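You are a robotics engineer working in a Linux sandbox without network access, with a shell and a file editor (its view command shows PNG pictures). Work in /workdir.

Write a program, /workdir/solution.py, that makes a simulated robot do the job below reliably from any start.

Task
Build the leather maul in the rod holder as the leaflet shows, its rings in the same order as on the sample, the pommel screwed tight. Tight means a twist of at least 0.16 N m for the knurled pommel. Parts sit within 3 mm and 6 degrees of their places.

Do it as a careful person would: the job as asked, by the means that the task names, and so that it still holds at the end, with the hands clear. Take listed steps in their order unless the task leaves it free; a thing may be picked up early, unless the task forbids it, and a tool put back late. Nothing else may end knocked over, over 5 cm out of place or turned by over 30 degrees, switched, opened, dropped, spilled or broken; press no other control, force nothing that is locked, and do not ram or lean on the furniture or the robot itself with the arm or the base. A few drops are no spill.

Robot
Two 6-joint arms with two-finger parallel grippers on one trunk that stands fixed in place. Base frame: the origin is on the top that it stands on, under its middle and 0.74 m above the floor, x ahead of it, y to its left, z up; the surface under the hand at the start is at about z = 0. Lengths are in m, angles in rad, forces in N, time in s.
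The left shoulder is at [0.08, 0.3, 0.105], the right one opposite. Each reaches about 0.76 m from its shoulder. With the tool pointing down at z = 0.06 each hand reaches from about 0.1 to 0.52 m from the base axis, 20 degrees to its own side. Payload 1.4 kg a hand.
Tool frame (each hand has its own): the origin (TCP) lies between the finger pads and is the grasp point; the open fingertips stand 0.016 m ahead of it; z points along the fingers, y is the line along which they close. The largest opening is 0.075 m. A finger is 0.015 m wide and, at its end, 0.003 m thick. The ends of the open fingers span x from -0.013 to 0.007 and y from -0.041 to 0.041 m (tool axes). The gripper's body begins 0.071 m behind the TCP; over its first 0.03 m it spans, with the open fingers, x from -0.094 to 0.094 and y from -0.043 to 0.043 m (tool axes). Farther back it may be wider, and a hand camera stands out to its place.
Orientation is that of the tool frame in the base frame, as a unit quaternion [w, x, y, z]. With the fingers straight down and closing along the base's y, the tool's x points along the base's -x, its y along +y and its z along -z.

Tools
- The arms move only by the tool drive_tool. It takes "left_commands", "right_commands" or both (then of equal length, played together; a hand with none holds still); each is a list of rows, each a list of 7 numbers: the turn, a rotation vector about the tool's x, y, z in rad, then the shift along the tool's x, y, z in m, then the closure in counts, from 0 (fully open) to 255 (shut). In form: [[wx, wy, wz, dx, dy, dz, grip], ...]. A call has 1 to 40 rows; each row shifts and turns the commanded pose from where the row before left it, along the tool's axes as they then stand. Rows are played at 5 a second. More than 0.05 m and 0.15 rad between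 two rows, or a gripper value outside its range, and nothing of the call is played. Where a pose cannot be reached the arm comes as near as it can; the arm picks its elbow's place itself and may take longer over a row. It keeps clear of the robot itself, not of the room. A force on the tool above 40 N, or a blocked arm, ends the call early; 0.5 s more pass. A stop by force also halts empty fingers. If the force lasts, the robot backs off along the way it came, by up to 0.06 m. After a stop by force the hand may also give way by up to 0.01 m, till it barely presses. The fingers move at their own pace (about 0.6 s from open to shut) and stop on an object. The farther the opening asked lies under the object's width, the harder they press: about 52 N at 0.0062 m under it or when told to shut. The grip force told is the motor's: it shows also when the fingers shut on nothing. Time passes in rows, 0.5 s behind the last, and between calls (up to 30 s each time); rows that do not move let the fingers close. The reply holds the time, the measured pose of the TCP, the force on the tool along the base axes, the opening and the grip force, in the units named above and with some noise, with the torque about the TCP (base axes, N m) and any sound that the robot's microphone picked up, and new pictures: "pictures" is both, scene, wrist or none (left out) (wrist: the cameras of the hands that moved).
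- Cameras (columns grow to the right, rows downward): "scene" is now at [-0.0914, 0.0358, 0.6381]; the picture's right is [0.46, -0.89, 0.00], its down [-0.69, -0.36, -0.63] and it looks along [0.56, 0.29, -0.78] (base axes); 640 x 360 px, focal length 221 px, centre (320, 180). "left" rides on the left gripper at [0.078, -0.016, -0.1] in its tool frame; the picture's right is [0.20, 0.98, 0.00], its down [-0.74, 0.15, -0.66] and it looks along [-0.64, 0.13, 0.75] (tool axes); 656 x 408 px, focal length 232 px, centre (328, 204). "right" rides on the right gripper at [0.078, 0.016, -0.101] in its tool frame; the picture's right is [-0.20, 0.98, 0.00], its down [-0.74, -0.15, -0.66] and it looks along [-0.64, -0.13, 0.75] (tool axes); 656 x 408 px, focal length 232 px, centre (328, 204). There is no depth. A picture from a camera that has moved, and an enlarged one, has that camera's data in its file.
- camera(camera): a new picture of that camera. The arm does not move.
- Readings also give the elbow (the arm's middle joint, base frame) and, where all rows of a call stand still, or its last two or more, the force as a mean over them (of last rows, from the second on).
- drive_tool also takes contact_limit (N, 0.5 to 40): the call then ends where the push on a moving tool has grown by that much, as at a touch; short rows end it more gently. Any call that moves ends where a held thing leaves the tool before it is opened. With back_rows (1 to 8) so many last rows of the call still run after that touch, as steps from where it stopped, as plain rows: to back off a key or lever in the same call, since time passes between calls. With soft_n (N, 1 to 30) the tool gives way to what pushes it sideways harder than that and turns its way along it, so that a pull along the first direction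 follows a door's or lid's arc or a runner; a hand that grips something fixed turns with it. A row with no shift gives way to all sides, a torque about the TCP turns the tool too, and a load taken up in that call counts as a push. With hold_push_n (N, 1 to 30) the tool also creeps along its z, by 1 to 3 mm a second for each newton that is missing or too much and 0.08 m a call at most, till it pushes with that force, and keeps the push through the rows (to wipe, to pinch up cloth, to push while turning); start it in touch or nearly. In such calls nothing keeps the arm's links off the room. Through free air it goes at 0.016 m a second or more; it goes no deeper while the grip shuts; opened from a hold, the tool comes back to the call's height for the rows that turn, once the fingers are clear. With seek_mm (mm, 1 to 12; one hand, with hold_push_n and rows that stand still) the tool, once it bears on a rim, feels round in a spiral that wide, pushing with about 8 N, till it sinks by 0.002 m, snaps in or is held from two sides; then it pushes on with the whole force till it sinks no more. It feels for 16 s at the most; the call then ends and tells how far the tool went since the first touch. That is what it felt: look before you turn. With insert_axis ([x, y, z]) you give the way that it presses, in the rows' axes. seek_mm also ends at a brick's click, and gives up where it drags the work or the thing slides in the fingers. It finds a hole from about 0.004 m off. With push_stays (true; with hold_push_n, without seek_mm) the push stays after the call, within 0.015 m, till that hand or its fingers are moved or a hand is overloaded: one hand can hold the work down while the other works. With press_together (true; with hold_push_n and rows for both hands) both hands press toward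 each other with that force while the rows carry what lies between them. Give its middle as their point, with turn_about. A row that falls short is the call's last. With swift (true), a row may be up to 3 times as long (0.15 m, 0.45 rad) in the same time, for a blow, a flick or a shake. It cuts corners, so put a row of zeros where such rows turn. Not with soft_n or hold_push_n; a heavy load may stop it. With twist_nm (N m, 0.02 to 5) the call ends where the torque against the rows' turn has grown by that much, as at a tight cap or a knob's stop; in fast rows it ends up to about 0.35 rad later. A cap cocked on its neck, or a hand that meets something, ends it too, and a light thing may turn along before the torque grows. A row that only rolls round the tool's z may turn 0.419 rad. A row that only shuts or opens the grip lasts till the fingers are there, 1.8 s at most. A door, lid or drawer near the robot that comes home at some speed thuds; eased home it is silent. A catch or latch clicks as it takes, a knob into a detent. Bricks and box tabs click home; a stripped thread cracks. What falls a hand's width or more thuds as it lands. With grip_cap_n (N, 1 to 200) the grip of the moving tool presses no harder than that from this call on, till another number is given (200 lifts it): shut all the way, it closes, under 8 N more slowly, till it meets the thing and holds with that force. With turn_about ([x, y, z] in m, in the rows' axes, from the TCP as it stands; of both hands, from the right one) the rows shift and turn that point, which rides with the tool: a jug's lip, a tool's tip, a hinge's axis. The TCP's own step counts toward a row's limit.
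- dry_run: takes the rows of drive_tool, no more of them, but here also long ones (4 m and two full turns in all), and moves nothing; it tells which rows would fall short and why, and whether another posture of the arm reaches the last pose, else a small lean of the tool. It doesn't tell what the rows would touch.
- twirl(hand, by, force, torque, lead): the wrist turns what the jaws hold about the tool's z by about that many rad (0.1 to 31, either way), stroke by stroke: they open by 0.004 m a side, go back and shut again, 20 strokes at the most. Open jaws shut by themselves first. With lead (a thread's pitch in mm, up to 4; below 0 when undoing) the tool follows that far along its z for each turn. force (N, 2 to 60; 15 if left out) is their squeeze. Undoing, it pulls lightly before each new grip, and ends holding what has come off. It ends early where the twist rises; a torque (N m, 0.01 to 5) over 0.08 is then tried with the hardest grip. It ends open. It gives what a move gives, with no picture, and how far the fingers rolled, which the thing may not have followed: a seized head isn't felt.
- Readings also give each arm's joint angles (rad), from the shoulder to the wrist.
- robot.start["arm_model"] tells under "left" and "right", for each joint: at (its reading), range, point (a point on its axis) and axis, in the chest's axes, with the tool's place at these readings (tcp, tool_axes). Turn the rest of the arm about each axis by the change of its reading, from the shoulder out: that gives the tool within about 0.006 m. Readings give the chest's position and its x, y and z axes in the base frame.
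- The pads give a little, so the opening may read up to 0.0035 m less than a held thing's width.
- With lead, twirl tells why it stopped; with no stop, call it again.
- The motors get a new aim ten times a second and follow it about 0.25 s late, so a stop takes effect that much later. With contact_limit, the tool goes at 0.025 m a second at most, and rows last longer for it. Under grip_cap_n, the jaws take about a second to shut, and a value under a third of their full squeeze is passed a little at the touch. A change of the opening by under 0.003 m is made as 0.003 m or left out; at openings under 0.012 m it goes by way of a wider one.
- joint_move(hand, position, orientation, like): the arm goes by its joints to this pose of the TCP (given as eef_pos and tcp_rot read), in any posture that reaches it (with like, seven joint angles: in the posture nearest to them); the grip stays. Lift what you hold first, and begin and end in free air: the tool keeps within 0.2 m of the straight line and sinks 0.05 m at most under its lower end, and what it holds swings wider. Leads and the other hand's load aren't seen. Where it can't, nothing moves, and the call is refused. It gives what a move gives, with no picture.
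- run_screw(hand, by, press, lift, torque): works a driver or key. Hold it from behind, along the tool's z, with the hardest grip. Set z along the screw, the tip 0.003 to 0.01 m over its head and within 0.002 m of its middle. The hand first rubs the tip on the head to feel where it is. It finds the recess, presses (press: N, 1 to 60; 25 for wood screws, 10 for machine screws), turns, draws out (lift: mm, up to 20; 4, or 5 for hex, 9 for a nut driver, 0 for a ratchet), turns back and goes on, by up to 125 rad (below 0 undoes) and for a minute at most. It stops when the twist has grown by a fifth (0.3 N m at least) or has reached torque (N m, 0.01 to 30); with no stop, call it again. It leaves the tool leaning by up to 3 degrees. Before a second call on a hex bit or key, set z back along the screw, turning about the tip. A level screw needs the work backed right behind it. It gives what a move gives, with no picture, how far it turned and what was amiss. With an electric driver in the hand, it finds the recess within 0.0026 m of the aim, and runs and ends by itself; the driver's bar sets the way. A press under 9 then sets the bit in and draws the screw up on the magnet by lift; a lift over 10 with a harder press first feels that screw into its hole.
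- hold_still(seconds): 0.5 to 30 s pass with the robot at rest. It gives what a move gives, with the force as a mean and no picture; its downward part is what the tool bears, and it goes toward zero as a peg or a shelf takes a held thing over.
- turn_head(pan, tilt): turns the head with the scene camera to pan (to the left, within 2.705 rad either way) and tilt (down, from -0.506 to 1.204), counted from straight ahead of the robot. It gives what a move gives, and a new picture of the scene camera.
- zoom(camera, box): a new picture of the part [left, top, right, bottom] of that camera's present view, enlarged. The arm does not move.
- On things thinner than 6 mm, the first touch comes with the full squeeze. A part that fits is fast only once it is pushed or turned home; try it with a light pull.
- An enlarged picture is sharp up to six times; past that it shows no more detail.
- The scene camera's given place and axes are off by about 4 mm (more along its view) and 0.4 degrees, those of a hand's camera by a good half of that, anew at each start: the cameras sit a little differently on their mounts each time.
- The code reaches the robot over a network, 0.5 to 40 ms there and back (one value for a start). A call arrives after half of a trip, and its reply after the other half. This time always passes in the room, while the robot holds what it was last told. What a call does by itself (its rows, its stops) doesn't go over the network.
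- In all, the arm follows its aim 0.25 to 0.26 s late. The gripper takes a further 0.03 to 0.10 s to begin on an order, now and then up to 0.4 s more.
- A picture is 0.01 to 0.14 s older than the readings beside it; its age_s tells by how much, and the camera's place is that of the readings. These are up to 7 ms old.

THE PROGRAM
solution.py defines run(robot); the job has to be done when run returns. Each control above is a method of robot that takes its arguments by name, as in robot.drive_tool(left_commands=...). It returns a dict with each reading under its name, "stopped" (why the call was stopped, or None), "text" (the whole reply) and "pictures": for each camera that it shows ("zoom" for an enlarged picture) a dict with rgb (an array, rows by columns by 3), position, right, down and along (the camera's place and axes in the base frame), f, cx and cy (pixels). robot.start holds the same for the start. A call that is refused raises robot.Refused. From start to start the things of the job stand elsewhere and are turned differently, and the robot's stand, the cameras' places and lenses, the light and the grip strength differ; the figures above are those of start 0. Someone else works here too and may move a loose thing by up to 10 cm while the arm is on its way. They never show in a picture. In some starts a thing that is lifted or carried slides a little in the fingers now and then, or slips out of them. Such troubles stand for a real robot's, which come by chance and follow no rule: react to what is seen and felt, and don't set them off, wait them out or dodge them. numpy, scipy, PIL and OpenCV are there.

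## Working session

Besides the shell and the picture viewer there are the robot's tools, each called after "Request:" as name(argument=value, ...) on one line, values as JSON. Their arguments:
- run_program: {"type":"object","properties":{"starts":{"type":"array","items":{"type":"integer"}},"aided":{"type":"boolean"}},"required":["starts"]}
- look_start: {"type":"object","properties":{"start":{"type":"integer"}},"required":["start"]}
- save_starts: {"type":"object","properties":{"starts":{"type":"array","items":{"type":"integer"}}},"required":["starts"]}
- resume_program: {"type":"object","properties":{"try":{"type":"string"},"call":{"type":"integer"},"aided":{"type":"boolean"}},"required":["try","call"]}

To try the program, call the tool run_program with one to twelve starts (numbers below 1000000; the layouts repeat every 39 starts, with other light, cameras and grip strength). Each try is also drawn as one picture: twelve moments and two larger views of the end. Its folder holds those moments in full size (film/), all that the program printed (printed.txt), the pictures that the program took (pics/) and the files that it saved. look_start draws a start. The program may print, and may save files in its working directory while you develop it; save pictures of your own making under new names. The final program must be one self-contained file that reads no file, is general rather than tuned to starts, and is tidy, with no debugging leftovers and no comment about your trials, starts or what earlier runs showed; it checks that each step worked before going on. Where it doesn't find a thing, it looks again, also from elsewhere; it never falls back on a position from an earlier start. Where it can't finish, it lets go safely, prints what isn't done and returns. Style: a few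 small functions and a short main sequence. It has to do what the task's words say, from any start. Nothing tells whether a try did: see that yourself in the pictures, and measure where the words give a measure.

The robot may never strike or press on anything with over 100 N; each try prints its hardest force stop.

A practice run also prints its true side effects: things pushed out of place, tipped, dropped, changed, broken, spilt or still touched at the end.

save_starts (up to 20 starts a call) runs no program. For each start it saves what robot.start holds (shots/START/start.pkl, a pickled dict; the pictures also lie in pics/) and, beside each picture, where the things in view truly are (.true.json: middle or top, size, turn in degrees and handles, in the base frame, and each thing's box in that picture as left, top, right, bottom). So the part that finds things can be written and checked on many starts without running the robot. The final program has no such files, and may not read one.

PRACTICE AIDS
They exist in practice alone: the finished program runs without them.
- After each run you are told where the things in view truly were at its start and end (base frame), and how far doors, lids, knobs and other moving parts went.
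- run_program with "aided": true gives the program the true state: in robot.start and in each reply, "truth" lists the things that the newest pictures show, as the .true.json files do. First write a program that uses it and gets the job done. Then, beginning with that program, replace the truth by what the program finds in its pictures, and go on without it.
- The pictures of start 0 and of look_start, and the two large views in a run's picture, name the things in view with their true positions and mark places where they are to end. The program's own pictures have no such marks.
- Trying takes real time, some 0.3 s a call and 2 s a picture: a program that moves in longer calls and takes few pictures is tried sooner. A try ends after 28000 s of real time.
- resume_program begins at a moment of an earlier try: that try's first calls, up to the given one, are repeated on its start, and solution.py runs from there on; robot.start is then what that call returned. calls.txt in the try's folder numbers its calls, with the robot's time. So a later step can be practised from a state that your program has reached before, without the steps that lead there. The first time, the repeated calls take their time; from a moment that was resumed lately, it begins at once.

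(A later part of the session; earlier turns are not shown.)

Request:
run_program(starts=[117,118,119,121,122,123,124,125,126,127,128,129], aided=true)

```text
start 117: the program ran to its end; ended at 11 s after 12 calls; force stops 0; side effects: none; picture: runs/019_start117/film.png
truly, at the start (base frame, m): rod holder middle [0.26, 0.207, 0.016], turned -90.0 degrees; maul rod middle [0.406, 0.553, 0.114], turned 74.0 degrees; rawhide disc middle [0.306, 0.688, 0.008], turned -53.0 degrees; rawhide disc middle [0.179, 0.488, 0.017], turned 72.0 degrees; rawhide disc middle [0.204, 0.352, 0.017], turned -90.0 degrees; rawhide disc middle [0.368, 0.43, 0.017], turned -68.0 degrees; rawhide disc middle [0.279, 0.397, 0.017], turned -90.0 degrees; brass collar middle [0.405, 0.668, 0.005], turned 9.0 degrees; leather ring middle [0.351, 0.021, 0.014], turned -107.0 degrees; leather ring middle [0.371, -0.204, 0.005], turned 164.0 degrees; leather ring middle [0.401, 0.201, 0.005], turned 174.0 degrees; leather ring middle [0.087, 0.013, 0.005], turned -20.0 degrees; leather ring middle [0.261, 0.109, 0.014], turned -169.0 degrees; leather ring middle [0.256, 0.041, 0.014], turned -61.0 degrees; leather ring middle [0.183, 0.072, 0.014], turned -146.0 degrees; leather ring middle [0.415, -0.026, 0.01], turned 170.0 degrees
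truly, at the end (base frame, m): rod holder middle [0.26, 0.207, 0.016], turned -90.0 degrees; maul rod middle [0.406, 0.553, 0.114], turned 74.0 degrees; rawhide disc middle [0.306, 0.688, 0.008], turned -53.0 degrees; rawhide disc middle [0.179, 0.488, 0.017], turned 72.0 degrees; rawhide disc middle [0.204, 0.352, 0.017], turned -90.0 degrees; rawhide disc middle [0.368, 0.43, 0.017], turned -68.0 degrees; rawhide disc middle [0.279, 0.397, 0.017], turned -90.0 degrees; brass collar middle [0.405, 0.668, 0.005], turned 9.0 degrees; leather ring middle [0.351, 0.021, 0.014], turned -107.0 degrees; leather ring middle [0.371, -0.204, 0.005], turned 164.0 degrees; leather ring middle [0.401, 0.201, 0.005], turned 174.0 degrees; leather ring middle [0.087, 0.013, 0.005], turned -20.0 degrees; leather ring middle [0.261, 0.109, 0.014], turned -169.0 degrees; leather ring middle [0.256, 0.041, 0.014], turned -61.0 degrees; leather ring middle [0.183, 0.072, 0.014], turned -146.0 degrees; leather ring middle [0.415, -0.026, 0.01], turned 170.0 degrees

start 118: the program ran to its end; ended at 11 s after 12 calls; force stops 0; side effects: none; picture: runs/019_start118/film.png
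truly, at the start (base frame, m): rod holder middle [0.31, -0.143, 0.016], turned -90.0 degrees; maul rod middle [0.181, 0.225, 0.114], turned 19.0 degrees; rawhide disc middle [0.437, 0.228, 0.015], turned 137.0 degrees; rawhide disc middle [0.121, 0.087, 0.008], turned -174.0 degrees; rawhide disc middle [0.254, 0.002, 0.017], turned -90.0 degrees; rawhide disc middle [0.329, 0.137, 0.017], turned -90.0 degrees; rawhide disc middle [0.329, 0.047, 0.017], turned -90.0 degrees; brass collar middle [0.309, 0.226, 0.012], turned -179.0 degrees; leather ring middle [0.34, -0.318, 0.014], turned 16.0 degrees; leather ring middle [0.343, -0.551, 0.005], turned 160.0 degrees; leather ring middle [0.15, -0.197, 0.005], turned -155.0 degrees; leather ring middle [0.452, -0.113, 0.005], turned 27.0 degrees; leather ring middle [0.232, -0.567, 0.005], turned -178.0 degrees; leather ring middle [0.213, -0.278, 0.011], turned 31.0 degrees; leather ring middle [0.354, -0.474, 0.014], turned 65.0 degrees; leather ring middle [0.391, -0.401, 0.014], turned -102.0 degrees
truly, at the end (base frame, m): rod holder middle [0.31, -0.143, 0.016], turned -90.0 degrees; maul rod middle [0.181, 0.225, 0.114], turned 19.0 degrees; rawhide disc middle [0.437, 0.228, 0.015], turned 137.0 degrees; rawhide disc middle [0.121, 0.087, 0.008], turned -174.0 degrees; rawhide disc middle [0.254, 0.002, 0.017], turned -90.0 degrees; rawhide disc middle [0.329, 0.137, 0.017], turned -90.0 degrees; rawhide disc middle [0.329, 0.047, 0.017], turned -90.0 degrees; brass collar middle [0.309, 0.226, 0.012], turned -179.0 degrees; leather ring middle [0.34, -0.318, 0.014], turned 16.0 degrees; leather ring middle [0.343, -0.551, 0.005], turned 160.0 degrees; leather ring middle [0.15, -0.197, 0.005], turned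 -155.0 degrees; leather ring middle [0.452, -0.113, 0.005], turned 27.0 degrees; leather ring middle [0.232, -0.567, 0.005], turned -178.0 degrees; leather ring middle [0.213, -0.278, 0.011], turned 31.0 degrees; leather ring middle [0.246, -0.476, 0.014], turned -33.0 degrees; leather ring middle [0.354, -0.474, 0.014], turned 65.0 degrees

start 119: the program ran to its end; ended at 12 s after 12 calls; force stops 0; side effects: none; picture: runs/019_start119/film.png
truly, at the start (base frame, m): rod holder middle [0.31, 0.157, 0.016], turned -90.0 degrees; maul rod middle [0.404, 0.486, 0.125], turned -90.0 degrees; rawhide disc middle [0.28, 0.516, 0.017], turned 102.0 degrees; rawhide disc middle [0.288, 0.434, 0.017], turned -80.0 degrees; rawhide disc middle [0.161, -0.03, 0.008], turned -16.0 degrees; rawhide disc middle [0.493, 0.642, 0.008], turned 174.0 degrees; rawhide disc middle [0.329, 0.347, 0.017], turned -90.0 degrees; brass collar middle [0.401, 0.419, 0.014], turned 88.0 degrees; leather ring middle [0.112, -0.112, 0.005], turned -72.0 degrees; leather ring middle [0.335, 0.026, 0.014], turned 70.0 degrees; leather ring middle [0.254, -0.196, 0.014], turned 180.0 degrees; leather ring middle [0.407, 0.109, 0.005], turned 84.0 degrees; leather ring middle [0.439, 0.219, 0.005], turned 172.0 degrees; leather ring middle [0.498, -0.177, 0.005], turned 138.0 degrees; leather ring middle [0.291, -0.118, 0.014], turned -135.0 degrees; leather ring middle [0.175, -0.109, 0.005], turned 166.0 degrees
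truly, at the end (base frame, m): rod holder middle [0.31, 0.157, 0.016], turned -90.0 degrees; maul rod middle [0.404, 0.486, 0.125], turned -90.0 degrees; rawhide disc middle [0.28, 0.516, 0.017], turned 102.0 degrees; rawhide disc middle [0.288, 0.434, 0.017], turned -80.0 degrees; rawhide disc middle [0.161, -0.03, 0.008], turned -16.0 degrees; rawhide disc middle [0.493, 0.642, 0.008], turned 174.0 degrees; rawhide disc middle [0.329, 0.347, 0.017], turned -90.0 degrees; brass collar middle [0.401, 0.419, 0.014], turned 88.0 degrees; leather ring middle [0.112, -0.112, 0.005], turned -72.0 degrees; leather ring middle [0.335, 0.026, 0.014], turned 70.0 degrees; leather ring middle [0.254, -0.196, 0.014], turned 180.0 degrees; leather ring middle [0.407, 0.109, 0.005], turned 84.0 degrees; leather ring middle [0.439, 0.219, 0.005], turned 172.0 degrees; leather ring middle [0.498, -0.177, 0.005], turned 138.0 degrees; leather ring middle [0.291, -0.118, 0.014], turned -135.0 degrees; leather ring middle [0.175, -0.109, 0.005], turned 166.0 degrees

start 121: the program ran to its end; ended at 11 s after 12 calls; force stops 0; side effects: none; picture: runs/019_start121/film.png
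truly, at the start (base frame, m): rod holder middle [0.31, 0.157, 0.016], turned -90.0 degrees; maul rod middle [0.45, 0.535, 0.114], turned -118.0 degrees; rawhide disc middle [0.118, 0.422, 0.008], turned 148.0 degrees; rawhide disc middle [0.254, 0.302, 0.017], turned -90.0 degrees; rawhide disc middle [0.39, 0.674, 0.008], turned -56.0 degrees; rawhide disc middle [0.329, 0.347, 0.017], turned -90.0 degrees; brass collar middle [0.46, 0.449, 0.009], turned 60.0 degrees; leather ring middle [0.451, 0.031, 0.014], turned -2.0 degrees; leather ring middle [0.452, -0.068, 0.014], turned 75.0 degrees; leather ring middle [0.409, 0.107, 0.005], turned -102.0 degrees; leather ring middle [0.245, -0.104, 0.014], turned -7.0 degrees; leather ring middle [0.202, 0.086, 0.005], turned 172.0 degrees; leather ring middle [0.493, -0.153, 0.005], turned 138.0 degrees; leather ring middle [0.41, -0.265, 0.005], turned 54.0 degrees; leather ring middle [0.107, -0.026, 0.005], turned -17.0 degrees; leather ring middle [0.304, -0.121, 0.014], turned 149.0 degrees
truly, at the end (base frame, m): rod holder middle [0.31, 0.157, 0.016], turned -90.0 degrees; maul rod middle [0.45, 0.535, 0.114], turned -118.0 degrees; rawhide disc middle [0.118, 0.422, 0.008], turned 148.0 degrees; rawhide disc middle [0.213, 0.392, 0.015], turned -20.0 degrees; rawhide disc middle [0.254, 0.302, 0.017], turned -90.0 degrees; rawhide disc middle [0.39, 0.674, 0.008], turned -56.0 degrees; rawhide disc middle [0.329, 0.347, 0.017], turned -90.0 degrees; brass collar middle [0.46, 0.449, 0.009], turned 60.0 degrees; leather ring middle [0.451, 0.031, 0.014], turned -2.0 degrees; leather ring middle [0.452, -0.068, 0.014], turned 75.0 degrees; leather ring middle [0.409, 0.107, 0.005], turned -102.0 degrees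; leather ring middle [0.245, -0.104, 0.014], turned -7.0 degrees; leather ring middle [0.202, 0.086, 0.005], turned 172.0 degrees; leather ring middle [0.493, -0.153, 0.005], turned 138.0 degrees; leather ring middle [0.41, -0.265, 0.005], turned 54.0 degrees; leather ring middle [0.107, -0.026, 0.005], turned -17.0 degrees

start 122: the program ran to its end; ended at 11 s after 12 calls; force stops 0; side effects: none; picture: runs/019_start122/film.png
truly, at the start (base frame, m): rod holder middle [0.26, 0.207, 0.016], turned -90.0 degrees; maul rod middle [0.258, 0.532, 0.123], turned 156.0 degrees; rawhide disc middle [0.174, 0.64, 0.008], turned -51.0 degrees; rawhide disc middle [0.134, 0.494, 0.008], turned -56.0 degrees; rawhide disc middle [0.204, 0.352, 0.017], turned -90.0 degrees; rawhide disc middle [0.412, 0.478, 0.013], turned 144.0 degrees; rawhide disc middle [0.279, 0.397, 0.017], turned -90.0 degrees; brass collar middle [0.379, 0.624, 0.005], turned -128.0 degrees; leather ring middle [0.092, 0.048, 0.005], turned 19.0 degrees; leather ring middle [0.319, -0.041, 0.014], turned 85.0 degrees; leather ring middle [0.242, -0.211, 0.005], turned 93.0 degrees; leather ring middle [0.371, 0.144, 0.005], turned 135.0 degrees; leather ring middle [0.151, -0.103, 0.005], turned -142.0 degrees; leather ring middle [0.102, 0.128, 0.005], turned 147.0 degrees; leather ring middle [0.219, 0.107, 0.012], turned -19.0 degrees; leather ring middle [0.111, -0.033, 0.005], turned 85.0 degrees
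truly, at the end (base frame, m): rod holder middle [0.26, 0.207, 0.016], turned -90.0 degrees; maul rod middle [0.258, 0.532, 0.123], turned 156.0 degrees; rawhide disc middle [0.174, 0.64, 0.008], turned -51.0 degrees; rawhide disc middle [0.134, 0.494, 0.008], turned -56.0 degrees; rawhide disc middle [0.204, 0.352, 0.017], turned -90.0 degrees; rawhide disc middle [0.412, 0.478, 0.013], turned 144.0 degrees; rawhide disc middle [0.279, 0.397, 0.017], turned -90.0 degrees; brass collar middle [0.379, 0.624, 0.005], turned -128.0 degrees; leather ring middle [0.092, 0.048, 0.005], turned 19.0 degrees; leather ring middle [0.319, -0.041, 0.014], turned 85.0 degrees; leather ring middle [0.242, -0.211, 0.005], turned 93.0 degrees; leather ring middle [0.371, 0.144, 0.005], turned 135.0 degrees; leather ring middle [0.151, -0.103, 0.005], turned -142.0 degrees; leather ring middle [0.102, 0.128, 0.005], turned 147.0 degrees; leather ring middle [0.219, 0.107, 0.012], turned -19.0 degrees; leather ring middle [0.111, -0.033, 0.005], turned 85.0 degrees

start 123: the program ran to its end; ended at 11 s after 12 calls; force stops 0; side effects: none; picture: runs/019_start123/film.png
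truly, at the start (base frame, m): rod holder middle [0.31, 0.157, 0.016], turned -90.0 degrees; maul rod middle [0.418, 0.552, 0.114], turned -75.0 degrees; rawhide disc middle [0.13, 0.499, 0.008], turned 25.0 degrees; rawhide disc middle [0.254, 0.302, 0.017], turned -90.0 degrees; rawhide disc middle [0.329, 0.513, 0.017], turned -13.0 degrees; rawhide disc middle [0.329, 0.347, 0.017], turned -90.0 degrees; brass collar middle [0.469, 0.433, 0.005], turned -6.0 degrees; leather ring middle [0.444, -0.027, 0.013], turned -61.0 degrees; leather ring middle [0.448, 0.06, 0.01], turned 16.0 degrees; leather ring middle [0.22, -0.251, 0.005], turned -74.0 degrees; leather ring middle [0.149, 0.095, 0.005], turned -108.0 degrees; leather ring middle [0.119, -0.016, 0.005], turned -96.0 degrees; leather ring middle [0.329, -0.126, 0.014], turned 45.0 degrees; leather ring middle [0.194, -0.12, 0.005], turned -155.0 degrees; leather ring middle [0.468, -0.158, 0.005], turned 92.0 degrees; leather ring middle [0.299, -0.251, 0.005], turned -84.0 degrees
truly, at the end (base frame, m): rod holder middle [0.31, 0.157, 0.016], turned -90.0 degrees; maul rod middle [0.418, 0.552, 0.114], turned -75.0 degrees; rawhide disc middle [0.13, 0.499, 0.008], turned 25.0 degrees; rawhide disc middle [0.142, 0.377, 0.008], turned 107.0 degrees; rawhide disc middle [0.254, 0.302, 0.017], turned -90.0 degrees; rawhide disc middle [0.329, 0.513, 0.017], turned -13.0 degrees; rawhide disc middle [0.329, 0.347, 0.017], turned -90.0 degrees; brass collar middle [0.469, 0.433, 0.005], turned -6.0 degrees; leather ring middle [0.444, -0.027, 0.013], turned -61.0 degrees; leather ring middle [0.448, 0.06, 0.01], turned 16.0 degrees; leather ring middle [0.22, -0.251, 0.005], turned -74.0 degrees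; leather ring middle [0.149, 0.095, 0.005], turned -108.0 degrees; leather ring middle [0.119, -0.016, 0.005], turned -96.0 degrees; leather ring middle [0.329, -0.126, 0.014], turned 45.0 degrees; leather ring middle [0.194, -0.12, 0.005], turned -155.0 degrees; leather ring middle [0.468, -0.158, 0.005], turned 92.0 degrees

start 124: the program ran to its end; ended at 11 s after 12 calls; force stops 0; side effects: none; picture: runs/019_start124/film.png
truly, at the start (base frame, m): rod holder middle [0.31, 0.107, 0.016], turned -90.0 degrees; maul rod middle [0.581, 0.496, 0.016], turned 104.0 degrees; rawhide disc middle [0.426, 0.351, 0.017], turned 69.0 degrees; rawhide disc middle [0.254, 0.252, 0.017], turned -90.0 degrees; rawhide disc middle [0.34, 0.514, 0.008], turned -12.0 degrees; rawhide disc middle [0.329, 0.297, 0.017], turned -90.0 degrees; brass collar middle [0.192, 0.553, 0.005], turned 6.0 degrees; leather ring middle [0.324, -0.204, 0.014], turned -165.0 degrees; leather ring middle [0.468, 0.018, 0.01], turned 3.0 degrees; leather ring middle [0.231, -0.315, 0.005], turned -127.0 degrees; leather ring middle [0.423, -0.234, 0.014], turned -37.0 degrees; leather ring middle [0.232, -0.167, 0.013], turned 75.0 degrees; leather ring middle [0.381, -0.321, 0.005], turned -58.0 degrees; leather ring middle [0.189, -0.104, 0.005], turned -141.0 degrees; leather ring middle [0.249, 0.004, 0.014], turned 11.0 degrees; leather ring middle [0.138, -0.01, 0.005], turned -157.0 degrees
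truly, at the end (base frame, m): rod holder middle [0.31, 0.107, 0.016], turned -90.0 degrees; maul rod middle [0.581, 0.496, 0.016], turned 104.0 degrees; rawhide disc middle [0.215, 0.418, 0.016], turned -78.0 degrees; rawhide disc middle [0.426, 0.351, 0.017], turned 69.0 degrees; rawhide disc middle [0.254, 0.252, 0.017], turned -90.0 degrees; rawhide disc middle [0.34, 0.514, 0.008], turned -12.0 degrees; rawhide disc middle [0.329, 0.297, 0.017], turned -90.0 degrees; brass collar middle [0.192, 0.553, 0.005], turned 6.0 degrees; leather ring middle [0.324, -0.204, 0.014], turned -165.0 degrees; leather ring middle [0.468, 0.018, 0.01], turned 3.0 degrees; leather ring middle [0.231, -0.315, 0.005], turned -127.0 degrees; leather ring middle [0.423, -0.234, 0.014], turned -37.0 degrees; leather ring middle [0.232, -0.167, 0.013], turned 75.0 degrees; leather ring middle [0.381, -0.321, 0.005], turned -58.0 degrees; leather ring middle [0.189, -0.104, 0.005], turned -141.0 degrees; leather ring middle [0.249, 0.004, 0.014], turned 11.0 degrees

start 125: the program ran to its end; ended at 11 s after 12 calls; force stops 0; side effects: none; picture: runs/019_start125/film.png
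truly, at the start (base frame, m): rod holder middle [0.31, 0.057, 0.016], turned -90.0 degrees; maul rod middle [0.389, 0.483, 0.114], turned 26.0 degrees; rawhide disc middle [0.296, 0.393, 0.017], turned -149.0 degrees; rawhide disc middle [0.195, 0.359, 0.013], turned -15.0 degrees; rawhide disc middle [0.254, 0.202, 0.017], turned -90.0 degrees; rawhide disc middle [0.547, 0.499, 0.008], turned 161.0 degrees; rawhide disc middle [0.329, 0.247, 0.017], turned -90.0 degrees; brass collar middle [0.483, 0.283, 0.005], turned -171.0 degrees; leather ring middle [0.169, -0.031, 0.005], turned 9.0 degrees; leather ring middle [0.352, -0.354, 0.005], turned -32.0 degrees; leather ring middle [0.269, -0.353, 0.005], turned -110.0 degrees; leather ring middle [0.431, -0.045, 0.014], turned 174.0 degrees; leather ring middle [0.289, -0.194, 0.014], turned 89.0 degrees; leather ring middle [0.278, -0.128, 0.014], turned 174.0 degrees; leather ring middle [0.256, -0.253, 0.014], turned -110.0 degrees; leather ring middle [0.182, -0.199, 0.005], turned 166.0 degrees
truly, at the end (base frame, m): rod holder middle [0.31, 0.057, 0.016], turned -90.0 degrees; maul rod middle [0.389, 0.483, 0.114], turned 26.0 degrees; rawhide disc middle [0.296, 0.393, 0.017], turned -149.0 degrees; rawhide disc middle [0.195, 0.359, 0.013], turned -15.0 degrees; rawhide disc middle [0.254, 0.202, 0.017], turned -90.0 degrees; rawhide disc middle [0.547, 0.499, 0.008], turned 161.0 degrees; rawhide disc middle [0.329, 0.247, 0.017], turned -90.0 degrees; brass collar middle [0.483, 0.283, 0.005], turned -171.0 degrees; leather ring middle [0.169, -0.031, 0.005], turned 9.0 degrees; leather ring middle [0.352, -0.354, 0.005], turned -32.0 degrees; leather ring middle [0.269, -0.353, 0.005], turned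 -110.0 degrees; leather ring middle [0.431, -0.045, 0.014], turned 174.0 degrees; leather ring middle [0.289, -0.194, 0.014], turned 89.0 degrees; leather ring middle [0.278, -0.128, 0.014], turned 174.0 degrees; leather ring middle [0.256, -0.253, 0.014], turned -110.0 degrees; leather ring middle [0.182, -0.199, 0.005], turned 166.0 degrees

start 126: the program ran to its end; ended at 11 s after 12 calls; force stops 0; side effects: none; picture: runs/019_start126/film.png
truly, at the start (base frame, m): rod holder middle [0.31, 0.157, 0.016], turned -90.0 degrees; maul rod middle [0.361, 0.556, 0.114], turned -163.0 degrees; rawhide disc middle [0.254, 0.482, 0.017], turned -90.0 degrees; rawhide disc middle [0.147, 0.404, 0.008], turned -9.0 degrees; rawhide disc middle [0.254, 0.302, 0.017], turned -90.0 degrees; rawhide disc middle [0.301, 0.659, 0.008], turned -67.0 degrees; rawhide disc middle [0.329, 0.347, 0.017], turned -90.0 degrees; brass collar middle [0.449, 0.392, 0.011], turned 128.0 degrees; leather ring middle [0.168, 0.074, 0.005], turned 142.0 degrees; leather ring middle [0.492, -0.145, 0.005], turned -43.0 degrees; leather ring middle [0.375, 0.012, 0.014], turned 69.0 degrees; leather ring middle [0.318, 0.035, 0.014], turned -5.0 degrees; leather ring middle [0.421, -0.25, 0.005], turned 120.0 degrees; leather ring middle [0.24, -0.256, 0.005], turned 156.0 degrees; leather ring middle [0.356, -0.183, 0.014], turned -11.0 degrees; leather ring middle [0.338, -0.047, 0.014], turned 141.0 degrees
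truly, at the end (base frame, m): rod holder middle [0.31, 0.157, 0.016], turned -90.0 degrees; maul rod middle [0.361, 0.556, 0.114], turned -163.0 degrees; rawhide disc middle [0.254, 0.482, 0.017], turned -90.0 degrees; rawhide disc middle [0.147, 0.404, 0.008], turned -9.0 degrees; rawhide disc middle [0.254, 0.302, 0.017], turned -90.0 degrees; rawhide disc middle [0.301, 0.659, 0.008], turned -67.0 degrees; rawhide disc middle [0.329, 0.347, 0.017], turned -90.0 degrees; brass collar middle [0.449, 0.392, 0.011], turned 128.0 degrees; leather ring middle [0.168, 0.074, 0.005], turned 142.0 degrees; leather ring middle [0.492, -0.145, 0.005], turned -43.0 degrees; leather ring middle [0.375, 0.012, 0.014], turned 69.0 degrees; leather ring middle [0.318, 0.035, 0.014], turned -5.0 degrees; leather ring middle [0.421, -0.25, 0.005], turned 120.0 degrees; leather ring middle [0.24, -0.256, 0.005], turned 156.0 degrees; leather ring middle [0.356, -0.183, 0.014], turned -11.0 degrees; leather ring middle [0.338, -0.047, 0.014], turned 141.0 degrees

start 127: the program ran to its end; ended at 11 s after 12 calls; force stops 0; side effects: none; picture: runs/019_start127/film.png
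truly, at the start (base frame, m): rod holder middle [0.31, 0.157, 0.016], turned -90.0 degrees; maul rod middle [0.455, 0.302, 0.016], turned 176.0 degrees; rawhide disc middle [0.311, 0.602, 0.008], turned -86.0 degrees; rawhide disc middle [0.254, 0.302, 0.017], turned -90.0 degrees; rawhide disc middle [0.329, 0.437, 0.017], turned -90.0 degrees; rawhide disc middle [0.329, 0.347, 0.017], turned -90.0 degrees; brass collar middle [0.444, 0.622, 0.005], turned 17.0 degrees; leather ring middle [0.283, -0.085, 0.014], turned -114.0 degrees; leather ring middle [0.423, 0.045, 0.014], turned -2.0 degrees; leather ring middle [0.138, 0.129, 0.005], turned 99.0 degrees; leather ring middle [0.368, -0.063, 0.014], turned -45.0 degrees; leather ring middle [0.363, -0.236, 0.005], turned -46.0 degrees; leather ring middle [0.168, 0.026, 0.005], turned 129.0 degrees; leather ring middle [0.5, -0.172, 0.005], turned -41.0 degrees; leather ring middle [0.402, 0.091, 0.005], turned -180.0 degrees; leather ring middle [0.248, -0.183, 0.014], turned -16.0 degrees
truly, at the end (base frame, m): rod holder middle [0.31, 0.157, 0.016], turned -90.0 degrees; maul rod middle [0.455, 0.302, 0.016], turned 176.0 degrees; rawhide disc middle [0.311, 0.602, 0.008], turned -86.0 degrees; rawhide disc middle [0.168, 0.392, 0.008], turned 25.0 degrees; rawhide disc middle [0.254, 0.302, 0.017], turned -90.0 degrees; rawhide disc middle [0.329, 0.437, 0.017], turned -90.0 degrees; rawhide disc middle [0.329, 0.347, 0.017], turned -90.0 degrees; brass collar middle [0.444, 0.622, 0.005], turned 17.0 degrees; leather ring middle [0.283, -0.085, 0.014], turned -114.0 degrees; leather ring middle [0.423, 0.045, 0.014], turned -2.0 degrees; leather ring middle [0.138, 0.129, 0.005], turned 99.0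 degrees; leather ring middle [0.368, -0.063, 0.014], turned -45.0 degrees; leather ring middle [0.363, -0.236, 0.005], turned -46.0 degrees; leather ring middle [0.168, 0.026, 0.005], turned 129.0 degrees; leather ring middle [0.5, -0.172, 0.005], turned -41.0 degrees; leather ring middle [0.402, 0.091, 0.005], turned -180.0 degrees

start 128: the program ran to its end; ended at 11 s after 12 calls; force stops 0; side effects: none; picture: runs/019_start128/film.png
truly, at the start (base frame, m): rod holder middle [0.31, 0.107, 0.016], turned -90.0 degrees; maul rod middle [0.418, 0.498, 0.114], turned 85.0 degrees; rawhide disc middle [0.213, 0.455, 0.015], turned -25.0 degrees; rawhide disc middle [0.254, 0.342, 0.017], turned -90.0 degrees; rawhide disc middle [0.254, 0.252, 0.017], turned -90.0 degrees; rawhide disc middle [0.4, 0.353, 0.017], turned -4.0 degrees; rawhide disc middle [0.329, 0.297, 0.017], turned -90.0 degrees; brass collar middle [0.486, 0.399, 0.005], turned 46.0 degrees; leather ring middle [0.138, -0.118, 0.005], turned 126.0 degrees; leather ring middle [0.272, 0.005, 0.014], turned -96.0 degrees; leather ring middle [0.34, -0.288, 0.005], turned 90.0 degrees; leather ring middle [0.42, -0.258, 0.013], turned 156.0 degrees; leather ring middle [0.226, -0.158, 0.014], turned -159.0 degrees; leather ring middle [0.312, -0.067, 0.014], turned -15.0 degrees; leather ring middle [0.14, 0.101, 0.005], turned 104.0 degrees; leather ring middle [0.429, 0.069, 0.005], turned -164.0 degrees
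truly, at the end (base frame, m): rod holder middle [0.31, 0.107, 0.016], turned -90.0 degrees; maul rod middle [0.418, 0.498, 0.114], turned 85.0 degrees; rawhide disc middle [0.213, 0.455, 0.015], turned -25.0 degrees; rawhide disc middle [0.254, 0.342, 0.017], turned -90.0 degrees; rawhide disc middle [0.254, 0.252, 0.017], turned -90.0 degrees; rawhide disc middle [0.4, 0.353, 0.017], turned -4.0 degrees; rawhide disc middle [0.329, 0.297, 0.017], turned -90.0 degrees; brass collar middle [0.486, 0.399, 0.005], turned 46.0 degrees; leather ring middle [0.138, -0.118, 0.005], turned 126.0 degrees; leather ring middle [0.272, 0.005, 0.014], turned -96.0 degrees; leather ring middle [0.34, -0.288, 0.005], turned 90.0 degrees; leather ring middle [0.42, -0.258, 0.013], turned 156.0 degrees; leather ring middle [0.226, -0.158, 0.014], turned -159.0 degrees; leather ring middle [0.312, -0.067, 0.014], turned -15.0 degrees; leather ring middle [0.14, 0.101, 0.005], turned 104.0 degrees; leather ring middle [0.429, 0.069, 0.005], turned -164.0 degrees

start 129: the program ran to its end; ended at 11 s after 12 calls; force stops 0; side effects: none; picture: runs/019_start129/film.png
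truly, at the start (base frame, m): rod holder middle [0.31, 0.157, 0.016], turned -90.0 degrees; maul rod middle [0.357, 0.568, 0.114], turned -78.0 degrees; rawhide disc middle [0.327, 0.454, 0.017], turned 1.0 degrees; rawhide disc middle [0.254, 0.302, 0.017], turned -90.0 degrees; rawhide disc middle [0.419, 0.374, 0.017], turned -166.0 degrees; rawhide disc middle [0.329, 0.347, 0.017], turned -90.0 degrees; brass collar middle [0.273, 0.573, 0.005], turned 4.0 degrees; leather ring middle [0.11, 0.097, 0.005], turned 110.0 degrees; leather ring middle [0.149, 0.022, 0.005], turned -93.0 degrees; leather ring middle [0.252, -0.127, 0.014], turned -25.0 degrees; leather ring middle [0.33, -0.131, 0.014], turned 127.0 degrees; leather ring middle [0.286, -0.271, 0.005], turned 29.0 degrees; leather ring middle [0.407, -0.047, 0.014], turned 132.0 degrees; leather ring middle [0.182, -0.059, 0.005], turned 178.0 degrees; leather ring middle [0.45, 0.121, 0.005], turned -86.0 degrees; leather ring middle [0.489, -0.151, 0.005], turned -73.0 degrees
truly, at the end (base frame, m): rod holder middle [0.31, 0.157, 0.016], turned -90.0 degrees; maul rod middle [0.357, 0.568, 0.114], turned -78.0 degrees; rawhide disc middle [0.165, 0.366, 0.008], turned 63.0 degrees; rawhide disc middle [0.327, 0.454, 0.017], turned 1.0 degrees; rawhide disc middle [0.254, 0.302, 0.017], turned -90.0 degrees; rawhide disc middle [0.419, 0.374, 0.017], turned -166.0 degrees; rawhide disc middle [0.329, 0.347, 0.017], turned -90.0 degrees; brass collar middle [0.273, 0.573, 0.005], turned 4.0 degrees; leather ring middle [0.11, 0.097, 0.005], turned 110.0 degrees; leather ring middle [0.149, 0.022, 0.005], turned -93.0 degrees; leather ring middle [0.252, -0.127, 0.014], turned -25.0 degrees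; leather ring middle [0.33, -0.131, 0.014], turned 127.0 degrees; leather ring middle [0.286, -0.271, 0.005], turned 29.0 degrees; leather ring middle [0.407, -0.047, 0.014], turned 132.0 degrees; leather ring middle [0.182, -0.059, 0.005], turned 178.0 degrees; leather ring middle [0.45, 0.121, 0.005], turned -86.0 degrees
```

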